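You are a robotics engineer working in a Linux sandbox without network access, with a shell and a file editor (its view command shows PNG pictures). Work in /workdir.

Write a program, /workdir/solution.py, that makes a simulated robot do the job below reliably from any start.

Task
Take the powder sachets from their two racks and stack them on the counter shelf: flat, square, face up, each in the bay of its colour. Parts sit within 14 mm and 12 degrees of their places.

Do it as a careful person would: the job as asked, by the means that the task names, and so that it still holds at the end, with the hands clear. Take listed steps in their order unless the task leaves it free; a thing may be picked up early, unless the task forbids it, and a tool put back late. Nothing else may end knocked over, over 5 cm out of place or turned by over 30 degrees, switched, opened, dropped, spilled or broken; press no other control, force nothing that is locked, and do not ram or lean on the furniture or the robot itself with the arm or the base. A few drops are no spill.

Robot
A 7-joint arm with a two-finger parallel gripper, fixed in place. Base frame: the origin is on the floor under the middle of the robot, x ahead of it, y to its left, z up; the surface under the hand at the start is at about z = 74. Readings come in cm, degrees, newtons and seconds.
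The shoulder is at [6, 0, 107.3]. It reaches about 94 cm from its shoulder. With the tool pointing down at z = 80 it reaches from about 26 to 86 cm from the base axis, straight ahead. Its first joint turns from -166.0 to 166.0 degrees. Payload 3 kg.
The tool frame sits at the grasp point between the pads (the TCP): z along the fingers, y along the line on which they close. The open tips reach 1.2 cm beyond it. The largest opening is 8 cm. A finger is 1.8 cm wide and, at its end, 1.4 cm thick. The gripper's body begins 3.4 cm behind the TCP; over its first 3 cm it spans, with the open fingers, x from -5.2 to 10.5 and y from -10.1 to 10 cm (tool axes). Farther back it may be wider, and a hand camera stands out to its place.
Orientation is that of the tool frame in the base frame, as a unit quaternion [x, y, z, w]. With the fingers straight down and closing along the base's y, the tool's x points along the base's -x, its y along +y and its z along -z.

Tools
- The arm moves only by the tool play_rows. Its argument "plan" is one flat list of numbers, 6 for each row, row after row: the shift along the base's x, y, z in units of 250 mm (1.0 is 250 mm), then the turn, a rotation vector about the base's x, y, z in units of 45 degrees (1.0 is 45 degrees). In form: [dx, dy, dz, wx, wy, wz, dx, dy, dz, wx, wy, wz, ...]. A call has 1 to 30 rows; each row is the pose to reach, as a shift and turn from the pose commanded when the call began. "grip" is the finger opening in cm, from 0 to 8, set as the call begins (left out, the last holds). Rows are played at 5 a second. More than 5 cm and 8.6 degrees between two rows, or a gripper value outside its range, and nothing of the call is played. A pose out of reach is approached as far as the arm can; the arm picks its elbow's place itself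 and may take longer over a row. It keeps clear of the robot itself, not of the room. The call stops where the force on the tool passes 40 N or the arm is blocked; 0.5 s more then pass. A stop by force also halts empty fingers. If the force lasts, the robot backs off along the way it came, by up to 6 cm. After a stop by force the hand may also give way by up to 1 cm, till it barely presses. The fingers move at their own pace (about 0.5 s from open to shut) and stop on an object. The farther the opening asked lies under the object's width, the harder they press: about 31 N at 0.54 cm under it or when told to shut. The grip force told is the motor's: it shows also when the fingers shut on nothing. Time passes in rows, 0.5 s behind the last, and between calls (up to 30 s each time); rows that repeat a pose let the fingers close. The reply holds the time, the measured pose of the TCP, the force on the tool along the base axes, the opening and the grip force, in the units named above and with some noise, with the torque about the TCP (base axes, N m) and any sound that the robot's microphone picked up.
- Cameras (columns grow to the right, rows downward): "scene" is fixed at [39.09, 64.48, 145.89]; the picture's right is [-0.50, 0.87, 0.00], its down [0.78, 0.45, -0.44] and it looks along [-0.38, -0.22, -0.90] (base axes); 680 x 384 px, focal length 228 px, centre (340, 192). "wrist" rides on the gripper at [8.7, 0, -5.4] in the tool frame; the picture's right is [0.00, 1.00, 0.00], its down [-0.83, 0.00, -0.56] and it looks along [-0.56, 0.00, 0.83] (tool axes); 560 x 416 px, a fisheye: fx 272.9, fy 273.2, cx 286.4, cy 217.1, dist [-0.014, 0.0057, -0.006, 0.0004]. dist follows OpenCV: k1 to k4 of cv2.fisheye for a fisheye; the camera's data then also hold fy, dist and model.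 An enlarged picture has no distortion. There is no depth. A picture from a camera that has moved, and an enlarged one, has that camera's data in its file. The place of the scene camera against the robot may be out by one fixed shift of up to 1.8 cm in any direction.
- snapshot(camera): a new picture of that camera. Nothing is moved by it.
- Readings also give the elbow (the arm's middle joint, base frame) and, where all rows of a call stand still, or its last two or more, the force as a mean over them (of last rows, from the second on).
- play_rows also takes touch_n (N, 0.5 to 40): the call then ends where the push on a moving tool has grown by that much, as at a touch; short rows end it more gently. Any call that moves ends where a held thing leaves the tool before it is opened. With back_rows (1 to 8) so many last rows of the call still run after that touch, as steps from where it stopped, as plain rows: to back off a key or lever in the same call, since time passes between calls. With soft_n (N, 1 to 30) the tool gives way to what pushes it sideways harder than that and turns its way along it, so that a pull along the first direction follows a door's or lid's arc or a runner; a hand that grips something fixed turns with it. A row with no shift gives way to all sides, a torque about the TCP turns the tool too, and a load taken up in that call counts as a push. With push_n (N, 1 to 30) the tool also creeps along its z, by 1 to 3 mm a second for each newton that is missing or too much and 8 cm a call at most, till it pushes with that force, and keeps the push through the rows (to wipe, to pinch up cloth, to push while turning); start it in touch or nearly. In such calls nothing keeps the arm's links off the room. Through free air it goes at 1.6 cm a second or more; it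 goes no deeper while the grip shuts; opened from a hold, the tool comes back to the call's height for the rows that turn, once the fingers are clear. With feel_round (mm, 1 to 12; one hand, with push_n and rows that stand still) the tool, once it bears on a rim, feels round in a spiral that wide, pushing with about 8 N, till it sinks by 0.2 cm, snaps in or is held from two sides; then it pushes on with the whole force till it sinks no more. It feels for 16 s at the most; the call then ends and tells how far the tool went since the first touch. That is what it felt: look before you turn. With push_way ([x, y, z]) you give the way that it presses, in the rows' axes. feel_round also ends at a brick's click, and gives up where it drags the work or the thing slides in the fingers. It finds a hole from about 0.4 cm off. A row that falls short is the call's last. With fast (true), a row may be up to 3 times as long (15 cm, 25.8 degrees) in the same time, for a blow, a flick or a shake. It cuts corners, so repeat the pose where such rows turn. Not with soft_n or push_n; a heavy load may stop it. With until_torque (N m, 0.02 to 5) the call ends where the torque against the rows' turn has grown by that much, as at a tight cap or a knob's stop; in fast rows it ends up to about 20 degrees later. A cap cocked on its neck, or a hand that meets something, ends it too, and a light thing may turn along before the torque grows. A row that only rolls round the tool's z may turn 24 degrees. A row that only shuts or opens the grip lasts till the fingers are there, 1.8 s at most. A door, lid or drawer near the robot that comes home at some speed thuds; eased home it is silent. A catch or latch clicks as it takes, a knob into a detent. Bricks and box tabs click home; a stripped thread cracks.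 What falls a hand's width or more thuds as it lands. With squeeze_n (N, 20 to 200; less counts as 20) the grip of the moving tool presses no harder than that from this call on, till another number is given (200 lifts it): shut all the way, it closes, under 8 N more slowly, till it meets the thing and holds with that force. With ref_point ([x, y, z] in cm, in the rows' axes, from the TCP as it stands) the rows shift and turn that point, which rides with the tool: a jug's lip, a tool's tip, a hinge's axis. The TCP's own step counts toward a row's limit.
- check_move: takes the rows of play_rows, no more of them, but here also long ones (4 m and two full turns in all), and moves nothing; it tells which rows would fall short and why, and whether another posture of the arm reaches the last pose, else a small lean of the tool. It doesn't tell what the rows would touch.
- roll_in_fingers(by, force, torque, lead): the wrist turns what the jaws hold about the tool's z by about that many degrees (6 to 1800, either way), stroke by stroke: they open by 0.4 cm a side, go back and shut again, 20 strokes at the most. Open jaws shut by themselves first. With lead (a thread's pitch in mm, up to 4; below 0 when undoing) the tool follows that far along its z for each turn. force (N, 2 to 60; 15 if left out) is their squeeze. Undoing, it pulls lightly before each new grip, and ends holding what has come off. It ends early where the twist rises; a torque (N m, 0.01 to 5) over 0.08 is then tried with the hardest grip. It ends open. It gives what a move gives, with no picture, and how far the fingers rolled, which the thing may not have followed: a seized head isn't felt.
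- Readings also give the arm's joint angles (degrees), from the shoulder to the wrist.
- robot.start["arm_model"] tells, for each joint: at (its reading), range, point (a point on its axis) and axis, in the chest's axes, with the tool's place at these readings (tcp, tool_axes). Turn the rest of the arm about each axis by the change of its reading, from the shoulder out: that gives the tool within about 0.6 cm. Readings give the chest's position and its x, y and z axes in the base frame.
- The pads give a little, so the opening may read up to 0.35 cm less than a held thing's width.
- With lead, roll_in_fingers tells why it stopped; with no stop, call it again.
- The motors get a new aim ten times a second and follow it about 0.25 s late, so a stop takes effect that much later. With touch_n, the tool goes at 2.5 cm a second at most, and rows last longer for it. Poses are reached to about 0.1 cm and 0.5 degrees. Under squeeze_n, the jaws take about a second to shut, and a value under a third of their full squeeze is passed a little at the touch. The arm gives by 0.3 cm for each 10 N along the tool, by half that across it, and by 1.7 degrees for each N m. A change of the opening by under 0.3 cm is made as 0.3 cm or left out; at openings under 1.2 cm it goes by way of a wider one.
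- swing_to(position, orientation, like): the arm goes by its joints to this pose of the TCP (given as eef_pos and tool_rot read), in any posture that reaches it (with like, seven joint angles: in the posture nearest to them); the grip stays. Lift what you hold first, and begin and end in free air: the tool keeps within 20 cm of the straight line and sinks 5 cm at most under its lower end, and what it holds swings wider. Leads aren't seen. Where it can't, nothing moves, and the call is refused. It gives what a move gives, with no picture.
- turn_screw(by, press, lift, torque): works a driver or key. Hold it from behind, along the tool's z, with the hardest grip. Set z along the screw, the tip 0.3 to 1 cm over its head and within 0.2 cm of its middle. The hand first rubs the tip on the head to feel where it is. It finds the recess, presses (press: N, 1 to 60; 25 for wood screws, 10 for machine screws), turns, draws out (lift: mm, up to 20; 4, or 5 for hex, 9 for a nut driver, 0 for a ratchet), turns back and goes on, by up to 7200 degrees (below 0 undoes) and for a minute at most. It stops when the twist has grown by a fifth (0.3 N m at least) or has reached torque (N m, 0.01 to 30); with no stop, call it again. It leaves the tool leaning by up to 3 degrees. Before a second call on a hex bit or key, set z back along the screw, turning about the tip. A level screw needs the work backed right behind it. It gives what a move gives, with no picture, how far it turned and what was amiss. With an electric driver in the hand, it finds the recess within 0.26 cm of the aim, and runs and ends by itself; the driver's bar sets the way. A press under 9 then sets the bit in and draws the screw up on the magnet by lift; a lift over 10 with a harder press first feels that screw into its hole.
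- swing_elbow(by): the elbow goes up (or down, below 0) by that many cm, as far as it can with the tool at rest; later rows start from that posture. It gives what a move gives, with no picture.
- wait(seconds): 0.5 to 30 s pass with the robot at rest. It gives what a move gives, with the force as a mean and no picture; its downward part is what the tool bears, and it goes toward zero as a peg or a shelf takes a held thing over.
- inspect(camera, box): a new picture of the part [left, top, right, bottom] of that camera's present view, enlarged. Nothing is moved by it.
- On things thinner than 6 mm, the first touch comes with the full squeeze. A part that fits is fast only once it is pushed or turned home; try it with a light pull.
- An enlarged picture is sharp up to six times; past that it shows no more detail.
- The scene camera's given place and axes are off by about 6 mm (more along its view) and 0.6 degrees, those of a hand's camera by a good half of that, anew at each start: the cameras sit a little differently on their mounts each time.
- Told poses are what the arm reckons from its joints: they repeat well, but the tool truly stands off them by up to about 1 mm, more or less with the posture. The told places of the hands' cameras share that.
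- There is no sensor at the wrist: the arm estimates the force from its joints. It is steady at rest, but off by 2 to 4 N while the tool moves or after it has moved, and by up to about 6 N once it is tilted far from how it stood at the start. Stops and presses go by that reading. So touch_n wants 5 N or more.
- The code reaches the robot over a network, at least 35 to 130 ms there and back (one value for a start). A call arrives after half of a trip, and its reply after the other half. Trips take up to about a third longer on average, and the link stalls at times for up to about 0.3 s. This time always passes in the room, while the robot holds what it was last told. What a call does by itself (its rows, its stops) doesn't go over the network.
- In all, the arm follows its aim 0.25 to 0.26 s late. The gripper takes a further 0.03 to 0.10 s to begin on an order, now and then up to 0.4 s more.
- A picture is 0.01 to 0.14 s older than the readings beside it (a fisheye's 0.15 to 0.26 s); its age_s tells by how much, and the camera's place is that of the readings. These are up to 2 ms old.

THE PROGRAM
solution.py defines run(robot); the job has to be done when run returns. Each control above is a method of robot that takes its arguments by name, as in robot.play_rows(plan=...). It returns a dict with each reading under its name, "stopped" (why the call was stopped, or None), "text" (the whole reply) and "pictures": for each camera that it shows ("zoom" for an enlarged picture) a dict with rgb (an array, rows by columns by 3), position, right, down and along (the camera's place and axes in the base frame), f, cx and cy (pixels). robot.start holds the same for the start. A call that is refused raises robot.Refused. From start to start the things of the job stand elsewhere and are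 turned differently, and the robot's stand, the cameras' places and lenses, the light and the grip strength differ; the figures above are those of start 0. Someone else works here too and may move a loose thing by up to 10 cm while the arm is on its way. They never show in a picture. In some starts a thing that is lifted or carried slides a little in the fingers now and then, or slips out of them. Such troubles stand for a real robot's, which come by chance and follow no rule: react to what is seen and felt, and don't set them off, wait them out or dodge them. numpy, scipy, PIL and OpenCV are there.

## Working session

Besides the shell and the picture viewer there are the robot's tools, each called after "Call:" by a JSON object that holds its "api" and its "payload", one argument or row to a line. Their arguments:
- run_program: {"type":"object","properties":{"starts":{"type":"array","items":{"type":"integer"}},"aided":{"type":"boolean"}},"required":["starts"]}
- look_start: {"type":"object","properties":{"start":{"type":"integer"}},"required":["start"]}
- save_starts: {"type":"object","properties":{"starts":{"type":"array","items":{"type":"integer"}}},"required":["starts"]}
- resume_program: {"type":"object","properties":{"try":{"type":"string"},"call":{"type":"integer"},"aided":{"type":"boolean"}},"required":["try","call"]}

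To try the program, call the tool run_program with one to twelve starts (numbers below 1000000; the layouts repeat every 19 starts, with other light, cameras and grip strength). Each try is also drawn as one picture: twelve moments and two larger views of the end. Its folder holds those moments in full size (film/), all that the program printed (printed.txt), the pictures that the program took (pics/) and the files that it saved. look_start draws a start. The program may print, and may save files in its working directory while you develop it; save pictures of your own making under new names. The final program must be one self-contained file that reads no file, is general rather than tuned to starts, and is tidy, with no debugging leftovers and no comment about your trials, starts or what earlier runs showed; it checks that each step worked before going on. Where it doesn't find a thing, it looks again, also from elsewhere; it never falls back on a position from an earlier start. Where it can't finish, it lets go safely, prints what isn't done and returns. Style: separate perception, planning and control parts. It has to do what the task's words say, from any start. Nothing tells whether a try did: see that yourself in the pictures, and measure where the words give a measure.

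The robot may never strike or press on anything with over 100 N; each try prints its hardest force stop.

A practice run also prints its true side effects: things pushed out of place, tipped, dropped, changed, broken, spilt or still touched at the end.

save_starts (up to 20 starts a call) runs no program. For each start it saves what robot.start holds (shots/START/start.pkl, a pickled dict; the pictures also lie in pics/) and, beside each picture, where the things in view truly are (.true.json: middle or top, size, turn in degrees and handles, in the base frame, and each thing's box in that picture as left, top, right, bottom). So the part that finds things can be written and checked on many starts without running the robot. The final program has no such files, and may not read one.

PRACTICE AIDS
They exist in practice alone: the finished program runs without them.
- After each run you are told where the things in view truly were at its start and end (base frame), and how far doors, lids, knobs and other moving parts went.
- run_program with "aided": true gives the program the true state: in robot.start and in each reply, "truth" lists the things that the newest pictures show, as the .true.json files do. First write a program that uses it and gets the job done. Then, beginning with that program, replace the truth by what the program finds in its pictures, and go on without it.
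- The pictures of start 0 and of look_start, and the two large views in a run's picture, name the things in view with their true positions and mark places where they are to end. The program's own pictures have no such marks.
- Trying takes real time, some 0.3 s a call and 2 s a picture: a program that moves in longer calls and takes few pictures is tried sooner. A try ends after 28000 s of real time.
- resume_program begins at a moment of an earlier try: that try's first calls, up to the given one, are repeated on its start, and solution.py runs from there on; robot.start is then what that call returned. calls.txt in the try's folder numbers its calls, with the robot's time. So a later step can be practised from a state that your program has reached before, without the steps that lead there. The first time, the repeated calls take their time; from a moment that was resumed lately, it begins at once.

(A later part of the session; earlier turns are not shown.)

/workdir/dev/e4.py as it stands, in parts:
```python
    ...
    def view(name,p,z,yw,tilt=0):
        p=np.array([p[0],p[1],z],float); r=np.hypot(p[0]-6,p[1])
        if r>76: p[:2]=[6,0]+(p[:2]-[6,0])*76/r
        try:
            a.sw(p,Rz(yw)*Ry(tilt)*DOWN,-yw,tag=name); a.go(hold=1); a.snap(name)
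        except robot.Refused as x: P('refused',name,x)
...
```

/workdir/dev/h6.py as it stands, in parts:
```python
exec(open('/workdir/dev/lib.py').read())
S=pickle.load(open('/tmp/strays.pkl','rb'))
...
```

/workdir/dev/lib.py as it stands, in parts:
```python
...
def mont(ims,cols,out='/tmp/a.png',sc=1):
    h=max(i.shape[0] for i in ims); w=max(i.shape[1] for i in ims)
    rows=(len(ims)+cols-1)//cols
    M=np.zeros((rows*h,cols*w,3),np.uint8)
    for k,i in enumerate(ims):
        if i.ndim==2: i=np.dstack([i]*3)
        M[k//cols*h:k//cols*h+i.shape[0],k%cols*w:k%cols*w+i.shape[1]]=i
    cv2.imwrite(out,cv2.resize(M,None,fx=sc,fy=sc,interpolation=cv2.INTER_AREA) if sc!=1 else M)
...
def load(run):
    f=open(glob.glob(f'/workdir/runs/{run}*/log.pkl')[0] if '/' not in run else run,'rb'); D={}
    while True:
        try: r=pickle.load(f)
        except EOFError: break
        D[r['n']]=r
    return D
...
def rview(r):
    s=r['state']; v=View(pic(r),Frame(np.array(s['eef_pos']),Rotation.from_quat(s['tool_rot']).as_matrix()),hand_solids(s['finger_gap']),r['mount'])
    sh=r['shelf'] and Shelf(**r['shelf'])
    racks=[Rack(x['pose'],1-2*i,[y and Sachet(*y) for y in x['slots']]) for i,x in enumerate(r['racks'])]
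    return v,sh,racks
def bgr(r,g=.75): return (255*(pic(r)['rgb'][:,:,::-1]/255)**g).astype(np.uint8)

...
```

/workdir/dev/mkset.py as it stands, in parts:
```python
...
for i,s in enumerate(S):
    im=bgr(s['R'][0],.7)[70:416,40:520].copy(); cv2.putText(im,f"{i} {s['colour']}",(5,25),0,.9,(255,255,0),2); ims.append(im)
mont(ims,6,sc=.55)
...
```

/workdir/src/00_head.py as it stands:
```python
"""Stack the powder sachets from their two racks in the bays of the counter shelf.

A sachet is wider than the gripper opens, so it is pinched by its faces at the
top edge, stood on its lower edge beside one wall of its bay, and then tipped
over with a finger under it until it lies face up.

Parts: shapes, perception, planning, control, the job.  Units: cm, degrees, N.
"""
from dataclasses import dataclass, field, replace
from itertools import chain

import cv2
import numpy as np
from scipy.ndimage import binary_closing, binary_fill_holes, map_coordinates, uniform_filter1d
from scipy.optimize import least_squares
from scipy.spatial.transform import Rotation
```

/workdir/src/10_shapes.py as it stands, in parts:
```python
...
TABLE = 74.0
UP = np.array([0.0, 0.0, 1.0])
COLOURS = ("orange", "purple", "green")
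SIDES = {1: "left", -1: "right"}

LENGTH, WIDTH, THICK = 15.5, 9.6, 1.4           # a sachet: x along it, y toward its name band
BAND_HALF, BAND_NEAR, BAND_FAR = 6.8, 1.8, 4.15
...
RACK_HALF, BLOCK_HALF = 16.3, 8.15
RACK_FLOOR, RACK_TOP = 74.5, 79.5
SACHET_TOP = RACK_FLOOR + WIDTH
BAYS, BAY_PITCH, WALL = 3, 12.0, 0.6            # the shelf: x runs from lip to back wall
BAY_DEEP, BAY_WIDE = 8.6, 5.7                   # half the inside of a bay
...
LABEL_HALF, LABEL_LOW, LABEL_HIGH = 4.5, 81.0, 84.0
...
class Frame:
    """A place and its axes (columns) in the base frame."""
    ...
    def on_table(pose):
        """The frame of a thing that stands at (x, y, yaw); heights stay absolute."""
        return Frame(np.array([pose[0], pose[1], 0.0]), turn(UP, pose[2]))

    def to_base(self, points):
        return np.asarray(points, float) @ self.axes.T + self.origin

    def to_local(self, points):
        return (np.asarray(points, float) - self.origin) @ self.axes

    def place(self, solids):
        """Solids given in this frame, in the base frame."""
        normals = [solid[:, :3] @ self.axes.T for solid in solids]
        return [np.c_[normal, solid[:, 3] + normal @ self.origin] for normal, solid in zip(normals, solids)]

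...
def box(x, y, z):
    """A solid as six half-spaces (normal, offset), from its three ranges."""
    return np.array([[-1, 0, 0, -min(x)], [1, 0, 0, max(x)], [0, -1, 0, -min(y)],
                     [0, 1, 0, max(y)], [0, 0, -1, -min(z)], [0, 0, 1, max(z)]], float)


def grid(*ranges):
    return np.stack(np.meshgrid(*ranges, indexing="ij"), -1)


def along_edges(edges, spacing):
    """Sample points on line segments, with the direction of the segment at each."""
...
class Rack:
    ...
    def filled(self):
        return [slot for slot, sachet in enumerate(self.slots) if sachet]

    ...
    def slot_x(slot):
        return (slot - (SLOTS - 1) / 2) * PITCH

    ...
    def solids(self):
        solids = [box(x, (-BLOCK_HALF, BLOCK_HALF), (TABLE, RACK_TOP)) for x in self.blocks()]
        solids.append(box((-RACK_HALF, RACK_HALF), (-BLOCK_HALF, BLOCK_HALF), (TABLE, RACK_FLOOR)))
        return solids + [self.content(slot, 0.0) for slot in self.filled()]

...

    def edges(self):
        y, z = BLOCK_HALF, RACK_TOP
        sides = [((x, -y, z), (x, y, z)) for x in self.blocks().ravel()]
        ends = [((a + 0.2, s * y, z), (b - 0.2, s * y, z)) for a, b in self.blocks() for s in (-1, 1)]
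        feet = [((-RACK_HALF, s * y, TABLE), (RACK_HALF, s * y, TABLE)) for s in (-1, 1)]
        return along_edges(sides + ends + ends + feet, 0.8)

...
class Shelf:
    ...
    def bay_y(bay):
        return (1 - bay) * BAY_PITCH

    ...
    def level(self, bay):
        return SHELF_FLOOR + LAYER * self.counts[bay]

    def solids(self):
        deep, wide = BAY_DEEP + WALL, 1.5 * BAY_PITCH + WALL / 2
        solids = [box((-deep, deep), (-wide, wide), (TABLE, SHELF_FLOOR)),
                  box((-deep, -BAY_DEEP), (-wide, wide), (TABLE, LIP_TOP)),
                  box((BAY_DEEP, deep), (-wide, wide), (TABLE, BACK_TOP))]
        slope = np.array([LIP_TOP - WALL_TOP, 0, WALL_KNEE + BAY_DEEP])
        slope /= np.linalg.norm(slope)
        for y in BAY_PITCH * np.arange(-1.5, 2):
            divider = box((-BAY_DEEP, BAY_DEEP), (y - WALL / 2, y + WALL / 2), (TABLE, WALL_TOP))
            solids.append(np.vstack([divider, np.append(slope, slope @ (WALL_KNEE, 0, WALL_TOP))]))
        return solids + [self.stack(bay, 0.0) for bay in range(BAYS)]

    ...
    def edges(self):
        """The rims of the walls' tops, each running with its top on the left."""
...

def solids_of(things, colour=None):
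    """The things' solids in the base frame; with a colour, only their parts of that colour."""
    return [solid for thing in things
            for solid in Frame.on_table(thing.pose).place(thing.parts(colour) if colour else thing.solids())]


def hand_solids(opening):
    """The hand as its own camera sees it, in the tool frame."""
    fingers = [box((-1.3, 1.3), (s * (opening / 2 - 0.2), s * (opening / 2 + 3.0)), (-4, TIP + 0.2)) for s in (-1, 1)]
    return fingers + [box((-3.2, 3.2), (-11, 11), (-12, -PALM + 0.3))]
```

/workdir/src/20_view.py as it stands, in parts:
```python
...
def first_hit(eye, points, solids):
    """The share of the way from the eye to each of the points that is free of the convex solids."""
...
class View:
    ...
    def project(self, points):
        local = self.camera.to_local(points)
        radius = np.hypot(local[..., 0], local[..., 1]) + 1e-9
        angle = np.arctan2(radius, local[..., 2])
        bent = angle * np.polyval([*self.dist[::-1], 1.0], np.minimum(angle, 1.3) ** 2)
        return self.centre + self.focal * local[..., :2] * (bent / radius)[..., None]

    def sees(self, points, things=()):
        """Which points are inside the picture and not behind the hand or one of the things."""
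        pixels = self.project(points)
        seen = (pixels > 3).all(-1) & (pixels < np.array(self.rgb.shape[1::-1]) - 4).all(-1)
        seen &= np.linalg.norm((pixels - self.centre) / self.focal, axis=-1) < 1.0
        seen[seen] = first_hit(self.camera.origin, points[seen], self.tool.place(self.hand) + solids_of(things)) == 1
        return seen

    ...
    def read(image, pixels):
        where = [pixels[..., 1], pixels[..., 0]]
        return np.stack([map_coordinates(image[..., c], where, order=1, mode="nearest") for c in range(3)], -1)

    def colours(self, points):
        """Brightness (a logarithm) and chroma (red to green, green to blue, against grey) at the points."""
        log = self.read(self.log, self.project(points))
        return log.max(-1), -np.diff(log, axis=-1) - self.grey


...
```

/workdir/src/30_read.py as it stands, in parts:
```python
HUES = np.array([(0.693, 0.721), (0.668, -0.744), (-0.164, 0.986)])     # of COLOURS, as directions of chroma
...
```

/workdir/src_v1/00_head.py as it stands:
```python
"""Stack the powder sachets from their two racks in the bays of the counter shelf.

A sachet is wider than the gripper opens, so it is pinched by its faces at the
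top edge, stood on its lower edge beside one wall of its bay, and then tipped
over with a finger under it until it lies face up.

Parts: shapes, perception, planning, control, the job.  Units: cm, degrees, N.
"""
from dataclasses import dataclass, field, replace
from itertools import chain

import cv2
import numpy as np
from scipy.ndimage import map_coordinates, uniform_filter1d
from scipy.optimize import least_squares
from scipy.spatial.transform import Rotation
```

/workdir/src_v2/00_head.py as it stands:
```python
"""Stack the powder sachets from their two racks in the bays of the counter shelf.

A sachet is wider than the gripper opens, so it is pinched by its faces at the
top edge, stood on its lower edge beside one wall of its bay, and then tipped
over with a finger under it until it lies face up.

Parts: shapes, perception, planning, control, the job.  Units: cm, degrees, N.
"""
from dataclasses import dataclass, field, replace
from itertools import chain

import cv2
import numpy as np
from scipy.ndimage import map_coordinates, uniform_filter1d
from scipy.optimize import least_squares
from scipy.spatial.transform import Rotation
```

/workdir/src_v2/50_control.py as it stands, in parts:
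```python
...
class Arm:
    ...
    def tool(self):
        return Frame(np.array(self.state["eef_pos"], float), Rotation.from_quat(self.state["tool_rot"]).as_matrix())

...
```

View /tmp/a.png

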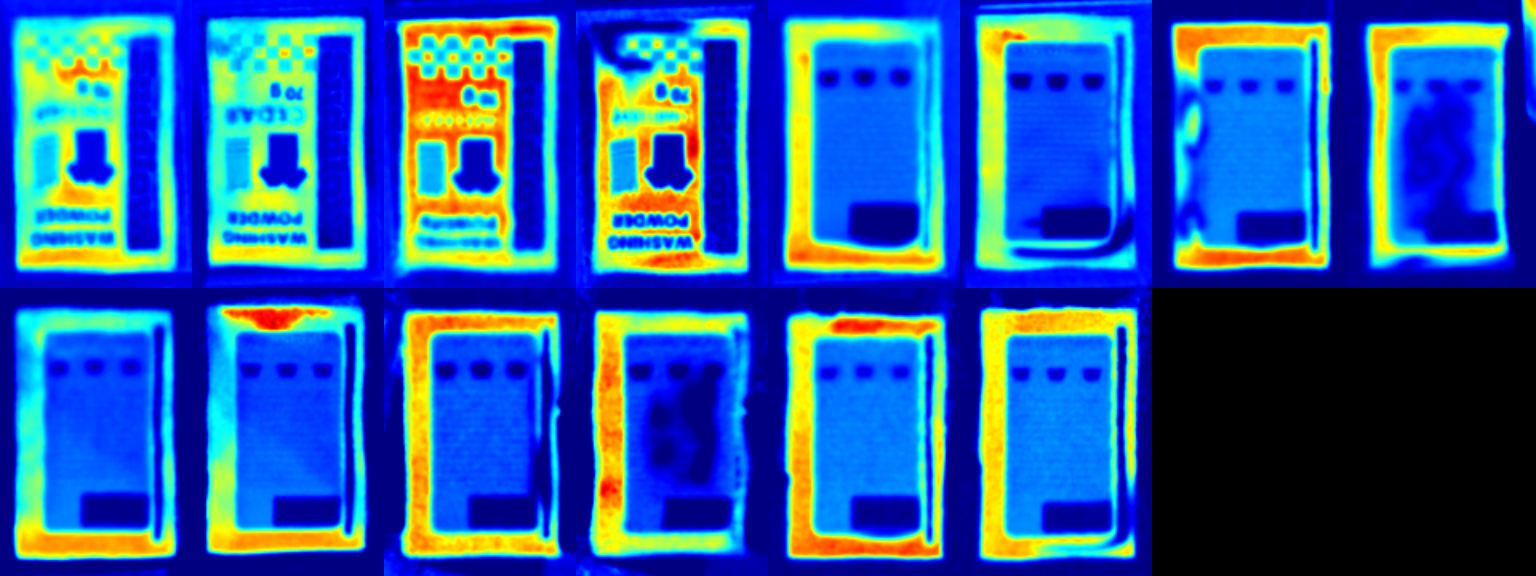

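```bash
cd /workdir; python3 - <<'E'
def sub(f,a,b,n=1):
    s=open(f).read(); assert s.count(a)>=1,(f,a); open(f,'w').write(s.replace(a,b) if n==0 else s.replace(a,b,n))
f='src/10_shapes.py'
s=open(f).read()
a=s.index('def solids_of('); b=s.index('def hand_solids')
s=s[:a]+'''def solids_of(things):
    return [solid for thing in things for solid in Frame.on_table(thing.pose).place(thing.solids())]


'''+s[b:]
a=s.index('        return solids + [self.content('); b=s.index('    def edges(self):\n        y, z = BLOCK_HALF')
s=s[:a]+'''        return solids + [self.content(slot) for slot in self.filled()]

    def content(self, slot):
        return box(self.slot_x(slot) + 0.5 * BOTH, LENGTH / 2 * BOTH, (RACK_FLOOR, SACHET_TOP))

    def patches(self, colour):
        """The solids that show that colour's hue, and how strongly."""
        wood = [(box(RACK_HALF * BOTH, BLOCK_HALF * BOTH, (TABLE, RACK_TOP)), 0.35 * (colour == "orange"))]
        return wood + [(self.content(slot), 0.5) for slot in self.filled() if self.slots[slot].colour == colour]

'''+s[b:]
a=s.index('        return solids + [self.stack('); b=s.index('    def edges(self):\n        """The rims')
s=s[:a]+'''        return solids + [self.stack(bay) for bay in range(BAYS)]

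    def stack(self, bay):
        return box(8.2 * BOTH, self.bay_y(bay) + 5.3 * BOTH, (TABLE, self.level(bay)))

    def patches(self, colour):
        """The solids that show that colour's hue, and how strongly."""
        bay = self.colours.index(colour)
        y = self.bay_y(bay)
        label = box((BAY_DEEP, BAY_DEEP + WALL), y + LABEL_HALF * BOTH, (LABEL_LOW, LABEL_HIGH))
        band = box(BAND_HALF * BOTH, (y + BAND_NEAR - 0.6, y + BAND_FAR - 0.6), (TABLE, self.level(bay)))
        return [(label, 1.0)] + ([(self.stack(bay), 0.65), (band, 0.1)] if self.counts[bay] else [])

'''+s[b:]
s=s.replace('UP = np.array([0.0, 0.0, 1.0])\n','UP = np.array([0.0, 0.0, 1.0])\nBOTH = np.array([-1.0, 1.0])\n')
open(f,'w').write(s)
E
cat > src/35_stray.py <<'E'
class Relief:
    """The heights at which the rays from an eye to the table's points first meet one of the things."""
    CELL, SPAN = 0.3, 48.0

    def __init__(self, eye, things):
        self.eye, self.corner = eye, eye[:2] - self.SPAN
        steps = np.arange(0, 2 * self.SPAN, self.CELL)
        self.table = grid(self.corner[0] + steps, self.corner[1] + steps, [TABLE])[:, :, 0]
        self.height = self.hit_height(solids_of(things))

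    def hit_height(self, solids):
        return self.eye[2] + first_hit(self.eye, self.table, solids) * (TABLE - self.eye[2])

    def cells(self, points):
        rays = points - self.eye
        cast = self.eye[:2] + rays[..., :2] * (TABLE - self.eye[2]) / rays[..., 2:]
        index = np.clip(np.rint((cast - self.corner) / self.CELL).astype(int), 0, len(self.table) - 1)
        return index[..., 0], index[..., 1]

    def clearance(self, points):
        return points[..., 2] - self.height[self.cells(points)]


class HueMap(Relief):
    """How strongly a view shows a colour's hue, and how far that is from what the known things would show."""

    def __init__(self, view, things, colour):
        super().__init__(view.camera.origin, things)
        along = view.colours(self.table)[1] @ HUES.T
        shown = np.clip(along.max(-1), 0, 1) * (along.argmax(-1) == COLOURS.index(colour))
        expected = np.zeros_like(shown)
        for thing in things:
            for solid, hue in thing.patches(colour):
                expected[self.hit_height(Frame.on_table(thing.pose).place([solid])) > np.maximum(self.height - 0.2, TABLE)] = hue
        self.shown, self.surprise = (cv2.GaussianBlur(image, (0, 0), 1.3) for image in (shown, (shown - expected) ** 2 - shown ** 2))
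        self.height[~view.sees(self.table)] = np.inf
        self.height[[0, -1]] = self.height[:, [0, -1]] = np.inf

    def gain(self, points, hues):
        """How much better the view is explained if the points have these hues."""
        cells = self.cells(points)
        return (self.surprise[cells] + hues * (2 * self.shown[cells] - hues)) * (points[..., 2] > self.height[cells] - 0.3)


def sachet_print():
    """Points all over a sachet, and the strength of its hue there on its face and on its back."""
    points = grid(np.linspace(-1, 1, 33)[1::2] * LENGTH / 2, np.linspace(-1, 1, 21)[1::2] * WIDTH / 2, [0.0]).reshape(-1, 3)
    x, y, _ = points.T

    def within(half_x, low_y, high_y):
        return np.clip(half_x - np.abs(x) + 0.5, 0, 1) * np.clip(np.minimum(y - low_y, high_y - y) + 0.5, 0, 1)

    face = 0.8 - 0.2 * within(BAND_HALF, -3.8, BAND_NEAR) - 0.8 * within(BAND_HALF, BAND_NEAR, BAND_FAR)
    return points, face, 0.8 - 0.52 * within(6.3, -3.2, 3.2)


def explained(maps, relief, centres, axes):
    """How much of the views' colour a sachet explains in each of these poses, less where it is inside something."""
    local, face, back = sachet_print()
    points = centres[:, None] + local @ axes.swapaxes(1, 2)
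    score = np.clip(relief.clearance(points), -1, 0).mean(1) * 0.3
    for hue_map in maps:
        rays = hue_map.eye - centres
        facing = (rays * axes[:, :, 2]).sum(1) / rays[:, 2]
        area = (np.abs(facing) + 0.05) * ((hue_map.eye[2] - TABLE) / rays[:, 2]) ** 2
        score += area * hue_map.gain(points, np.where(facing[:, None] > 0, face, back)).mean(1) / len(maps)
    return score


def find_stray(views, things, colour):
    """The frame of a sachet of that colour that lies where none is known, with its z out of its face; or None."""
    maps = [HueMap(view, things, colour) for view in views]
    x, y, _ = np.mean([view.tool.origin for view in views], 0)
    relief = Relief(np.array([x, y, 1e4]), things)
    spots = grid(x + np.arange(-30, 31), y + np.arange(-30, 31), np.arange(TABLE + 0.7, 92)).reshape(-1, 3)
    chance = np.mean([hue_map.gain(spots, 0.7) for hue_map in maps], 0).clip(1e-3) ** 3
    random = np.random.default_rng(0)
    centres = random.choice(spots, 4096, p=chance / chance.sum()) + random.normal(0, 1.5, (4096, 3))
    turns = Rotation.random(4096, random)
    flips = Rotation.from_rotvec(np.pi * np.vstack([np.eye(3), np.zeros((12, 3))]))
    scores = explained(maps, relief, centres, turns.as_matrix())
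    for step, kept in zip(np.geomspace(2.0, 0.12, 36), np.geomspace(300, 2, 36).astype(int)):
        parents = np.argsort(-scores)[:kept].repeat(1500 // kept)
        noise = step * random.normal(size=(len(parents), 6)) * random.random((len(parents), 1))
        centres = centres[parents] + noise[:, :3]
        turns = Rotation.from_rotvec(noise[:, 3:] / 5) * turns[parents] * flips[random.integers(15, size=len(parents))]
        scores = explained(maps, relief, centres, turns.as_matrix()).reshape(kept, -1)
        scores = np.where(scores == scores.max(1, keepdims=True), scores, -9).ravel()
    best = scores.argmax()
    return scores[best], Frame(centres[best], turns[best].as_matrix())
E
sed -i 's/from scipy.ndimage import binary_closing, binary_fill_holes, map_coordinates/from scipy.ndimage import map_coordinates/' src/00_head.py
cat > dev/h5.py <<'E'
exec(open('/workdir/dev/lib.py').read())
from multiprocessing import Pool
S=pickle.load(open(sys.argv[1],'rb'))
RIM=along_edges([((-7.75,-4.8,0),(7.75,-4.8,0)),((-7.75,4.8,0),(7.75,4.8,0)),((-7.75,-4.8,0),(-7.75,4.8,0)),((7.75,-4.8,0),(7.75,4.8,0))],1.3)[0]
def one(i):
    s=S[i]; V=[rview(r) for r in s['R']]; sh,racks=V[0][1:]; views=[v[0] for v in V]
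    t=time.time(); sc,F=find_stray(views,[sh,*racks],s['colour']); t=time.time()-t
    im=bgr(s['R'][0],.7).copy()
    T=[t for r in s['R'] for t in r['truth'] or [] if 'powder' in t['name']] or [dict(centre=[0,0,0],tilt=None)]
    b=min(T,key=lambda t:np.linalg.norm(F.origin-t['centre']))
    o=f"{i} {len(views)} {sc:.2f} {Frame.on_table(sh.pose).to_local(F.origin).round(1)} err {(F.origin-b['centre']).round(1)} tilt {np.degrees(np.arccos(F.axes[2,2])):.0f} {b['tilt']} {t:.0f}s"
    for u in views[0].project(F.to_base(RIM)): cv2.circle(im,tuple(np.rint(u).astype(int)),2,(255,255,0),-1)
    im=im[0:346,40:520].copy(); cv2.putText(im,f"{i} {s['colour']}",(5,25),0,.9,(255,255,0),2); return o,im
R=Pool(2).map(one,[int(a) for a in sys.argv[2:]] or range(len(S)))
print('\n'.join(r[0] for r in R)); mont([r[1] for r in R],6,sc=.55)
E
OMP_NUM_THREADS=1 python3 dev/h5.py /tmp/strays.pkl
```

```text
0 4 0.41 [ -4.8 -13.9  79.6] err [-0.  -0.1  0.3] tilt 31 36 5s
1 3 0.29 [-16.8  13.6  75.7] err [-0.   0.1  0.2] tilt 171 171 4s
2 3 0.30 [-15.8  12.1  76.2] err [-0.  -0.1 -0. ] tilt 178 180 4s
3 4 0.43 [-2.   0.1 76.7] err [0.2 0.2 0.4] tilt 9 8 5s
4 4 0.65 [  0.9 -29.8  82.3] err [0.1 0.  0.4] tilt 31 32 5s
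5 4 0.06 [ 28.6 -25.2  87.4] err [11.2 22.7  8.1] tilt 68 87 5s
6 4 0.15 [ 0.5 11.3 77. ] err [ 0.3 -0.   0. ] tilt 4 0 5s
7 4 0.25 [-14.4  -7.6  74.7] err [0.2 0.  0. ] tilt 179 180 5s
8 4 0.43 [ -0.3 -11.6  75.9] err [0.1 0.1 0.4] tilt 0 0 5s
9 4 0.37 [ -0.3 -11.9  76.1] err [-0.  -0.1  0.6] tilt 1 0 6s
10 4 0.00 [29.  -4.9 89.8] err [29.  -4.1 14.3] tilt 25 0 6s
11 4 0.92 [  4.  -21.   85.2] err [0.  0.2 0.2] tilt 3 3 5s
12 4 0.05 [ 0.6  7.9 82. ] err [ 0.3 -0.4  1. ] tilt 96 90 6s
13 4 0.26 [-2.5 -0.8 78.7] err [-0.2 -0.   0.3] tilt 176 180 6s
14 4 0.31 [ -2.9 -13.2  81.1] err [-0.1  0.1  0.4] tilt 145 142 6s
15 4 0.42 [-0.6 12.3 75.9] err [-0.2 -0.1  0.4] tilt 1 0 6s
16 4 0.40 [-5.8 11.4 77.5] err [ 0.1 -0.2  0.3] tilt 177 178 6s
17 4 0.25 [-16.7  -1.1  76. ] err [-0.   0.1  0.3] tilt 10 10 6s
18 4 0.25 [ 0.1 11.7 76. ] err [-0.   0.2  0.5] tilt 174 180 6s
19 4 0.30 [-15.9   0.5  76.1] err [0.1 0.2 0.2] tilt 13 11 6s
20 4 0.10 [ -0.4 -15.8  79.5] err [ 0.1 -0.   0.1] tilt 112 113 5s
21 4 0.07 [27.8 15.6 87.6] err [19.7 -3.6  8.3] tilt 86 90 6s
22 4 0.65 [  4.6 -24.1  85.3] err [-8.5  7.4  6. ] tilt 61 90 5s
23 4 0.42 [-5.   0.2 76.9] err [-0.2  0.3  0.3] tilt 8 11 6s
24 4 0.36 [-3.1  1.3 82.5] err [-4.3 -1.3  2.7] tilt 8 11 6s
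25 4 0.60 [ 6.7 11.  87.6] err [-0.1  0.   0.1] tilt 77 78 5s
26 4 0.05 [28.8 -9.  85.5] err [ 0.1 34.7  6.2] tilt 75 90 6s
27 4 0.02 [ 32.7 -14.8  83.8] err [ 7.  33.3  4.5] tilt 88 90 5s
28 4 0.24 [-11.5 -11.4  76.9] err [0.  0.1 0.3] tilt 18 17 5s
```

View /tmp/a.png

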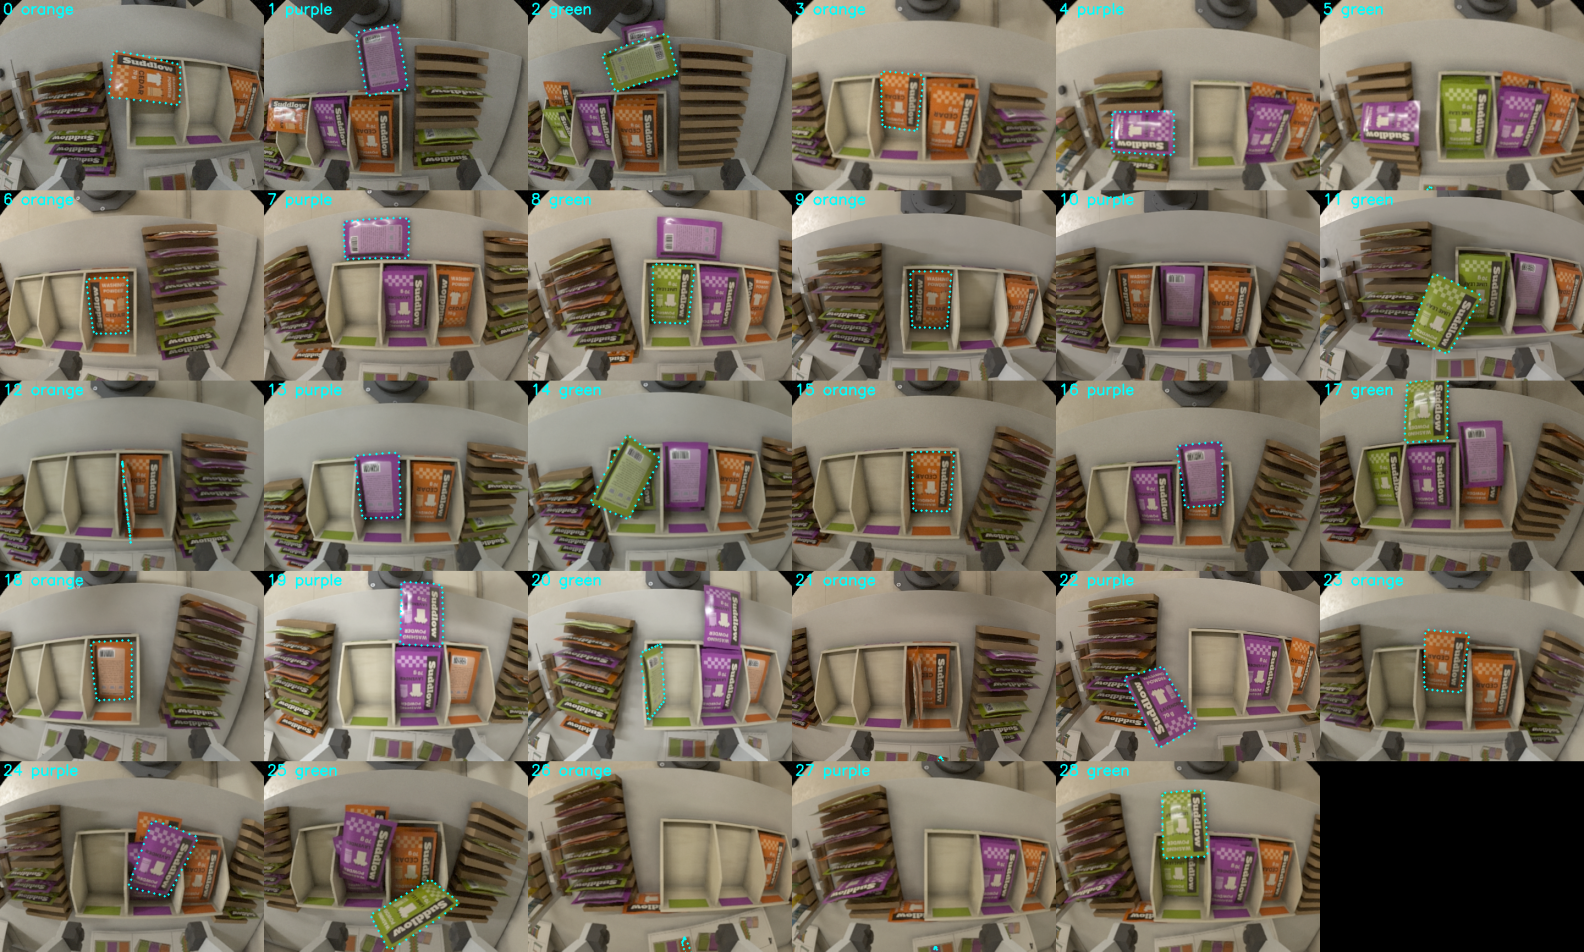

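```bash
cd /workdir; python3 - <<'E'
def sub(f,a,b,n=1):
    s=open(f).read(); assert s.count(a)>=1,(f,a); open(f,'w').write(s.replace(a,b) if n==0 else s.replace(a,b,n))
f='src/35_stray.py'
sub(f,'''    """How much of the views' colour a sachet explains in each of these poses, less where it is inside something."""
    local, face, back = sachet_print()
    points = centres[:, None] + local @ axes.swapaxes(1, 2)
    score = np.clip(relief.clearance(points), -1, 0).mean(1) * 0.3
''','''    """How much of the views' colour a sachet explains in each of these poses; less if it floats or is inside something."""
    local, face, back = sachet_print()
    points = centres[:, None] + local @ axes.swapaxes(1, 2)
    clearance = relief.clearance(points)
    score = 0.3 * clearance.clip(-1, 0).mean(1) - 0.05 * (clearance.min(1) - 1.5).clip(0)
''')
sub(f,'''        score += area * hue_map.gain(points, np.where(facing[:, None] > 0, face, back)).mean(1) / len(maps)
''','''        surface = points + (0.25 * THICK * np.sign(facing)[:, None] * axes[:, :, 2])[:, None]
        score += area * hue_map.gain(surface, np.where(facing[:, None] > 0, face, back)).mean(1) / len(maps)
''')
sub(f,'''    chance = np.mean([hue_map.gain(spots, 0.7) for hue_map in maps], 0).clip(1e-3) ** 3
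''','''    gains = [np.mean([hue_map.gain(spots, hue) for hue_map in maps], 0) for hue in (0.28, 0.7)]
    chance = np.max(gains, 0).clip(1e-3) ** 2 * (relief.clearance(spots) < WIDTH)
''')
E
OMP_NUM_THREADS=1 python3 dev/h5.py /tmp/strays.pkl
```

```text
0 4 0.40 [ -4.6 -13.9  79.3] err [ 0.1 -0.  -0. ] tilt 30 36 6s
1 3 0.28 [-16.7  13.6  75.4] err [ 0.   0.1 -0.1] tilt 171 171 4s
2 3 0.29 [-15.8  12.1  75.8] err [-0.  -0.1 -0.4] tilt 177 180 4s
3 4 0.42 [-2.1  0.1 76.3] err [0.2 0.1 0. ] tilt 9 8 6s
4 4 0.64 [  1.1 -29.8  82. ] err [0.2 0.2 0.1] tilt 32 32 5s
5 4 0.04 [ 32.8 -25.   83.8] err [14.1 25.8  4.5] tilt 91 87 5s
6 4 0.15 [ 0.6 11.3 76.8] err [ 0.4  0.1 -0.2] tilt 7 0 6s
7 4 0.24 [-14.4  -7.5  74.5] err [ 0.2  0.1 -0.2] tilt 178 180 6s
8 4 0.42 [ -0.4 -11.6  75.6] err [-0.1  0.1  0.1] tilt 1 0 5s
9 4 0.36 [ -0.3 -11.9  75.8] err [-0.  -0.   0.3] tilt 1 0 5s
10 4 0.08 [-0.6 -0.2 76.7] err [ 0.1 -0.2 -0.3] tilt 176 180 5s
11 4 0.89 [  4.  -20.9  84.8] err [ 0.   0.3 -0.2] tilt 2 3 5s
12 4 0.05 [ 0.6  7.8 81.7] err [ 0.4 -0.5  0.7] tilt 84 90 6s
13 4 0.25 [-2.5 -0.8 78.3] err [-0.2 -0.  -0.1] tilt 177 180 5s
14 4 0.30 [ -2.9 -13.5  80.7] err [ 0.1 -0.1 -0. ] tilt 143 142 5s
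15 4 0.41 [-0.7 12.3 75.7] err [-0.2 -0.2  0.2] tilt 2 0 6s
16 4 0.39 [-5.9 11.5 77.1] err [-0.  -0.2 -0.1] tilt 178 178 6s
17 4 0.24 [-16.7  -1.   75.5] err [-0.   0.2 -0.2] tilt 9 10 5s
18 4 0.25 [-0.  11.7 76.2] err [-0.1  0.1  0.7] tilt 178 180 6s
19 4 0.29 [-15.9   0.5  75.7] err [ 0.2  0.2 -0.2] tilt 13 11 5s
20 4 0.10 [ -0.3 -16.1  79.7] err [ 0.2 -0.3  0.3] tilt 112 113 6s
21 4 0.06 [-0.8  8.7 83.3] err [ 0.5 -0.2  0.8] tilt 88 90 6s
22 4 0.65 [  4.9 -24.2  85.1] err [-8.2  7.6  5.8] tilt 62 90 5s
23 4 0.41 [-4.9  0.1 76.7] err [-0.1  0.3  0.1] tilt 9 11 5s
24 4 0.35 [-3.2  1.3 82. ] err [-4.3 -1.3  2.2] tilt 10 11 5s
25 4 0.61 [ 7.  11.2 87.6] err [0.  0.3 0.1] tilt 77 78 5s
26 4 0.04 [30.6 -8.2 83.5] err [35.2  7.9  5.1] tilt 73 0 5s
27 4 0.00 [15.7  4.7 87.2] err [15.5  6.4  8.8] tilt 15 0 5s
28 4 0.23 [-11.4 -11.4  76.6] err [ 0.1  0.1 -0. ] tilt 18 17 5s
```

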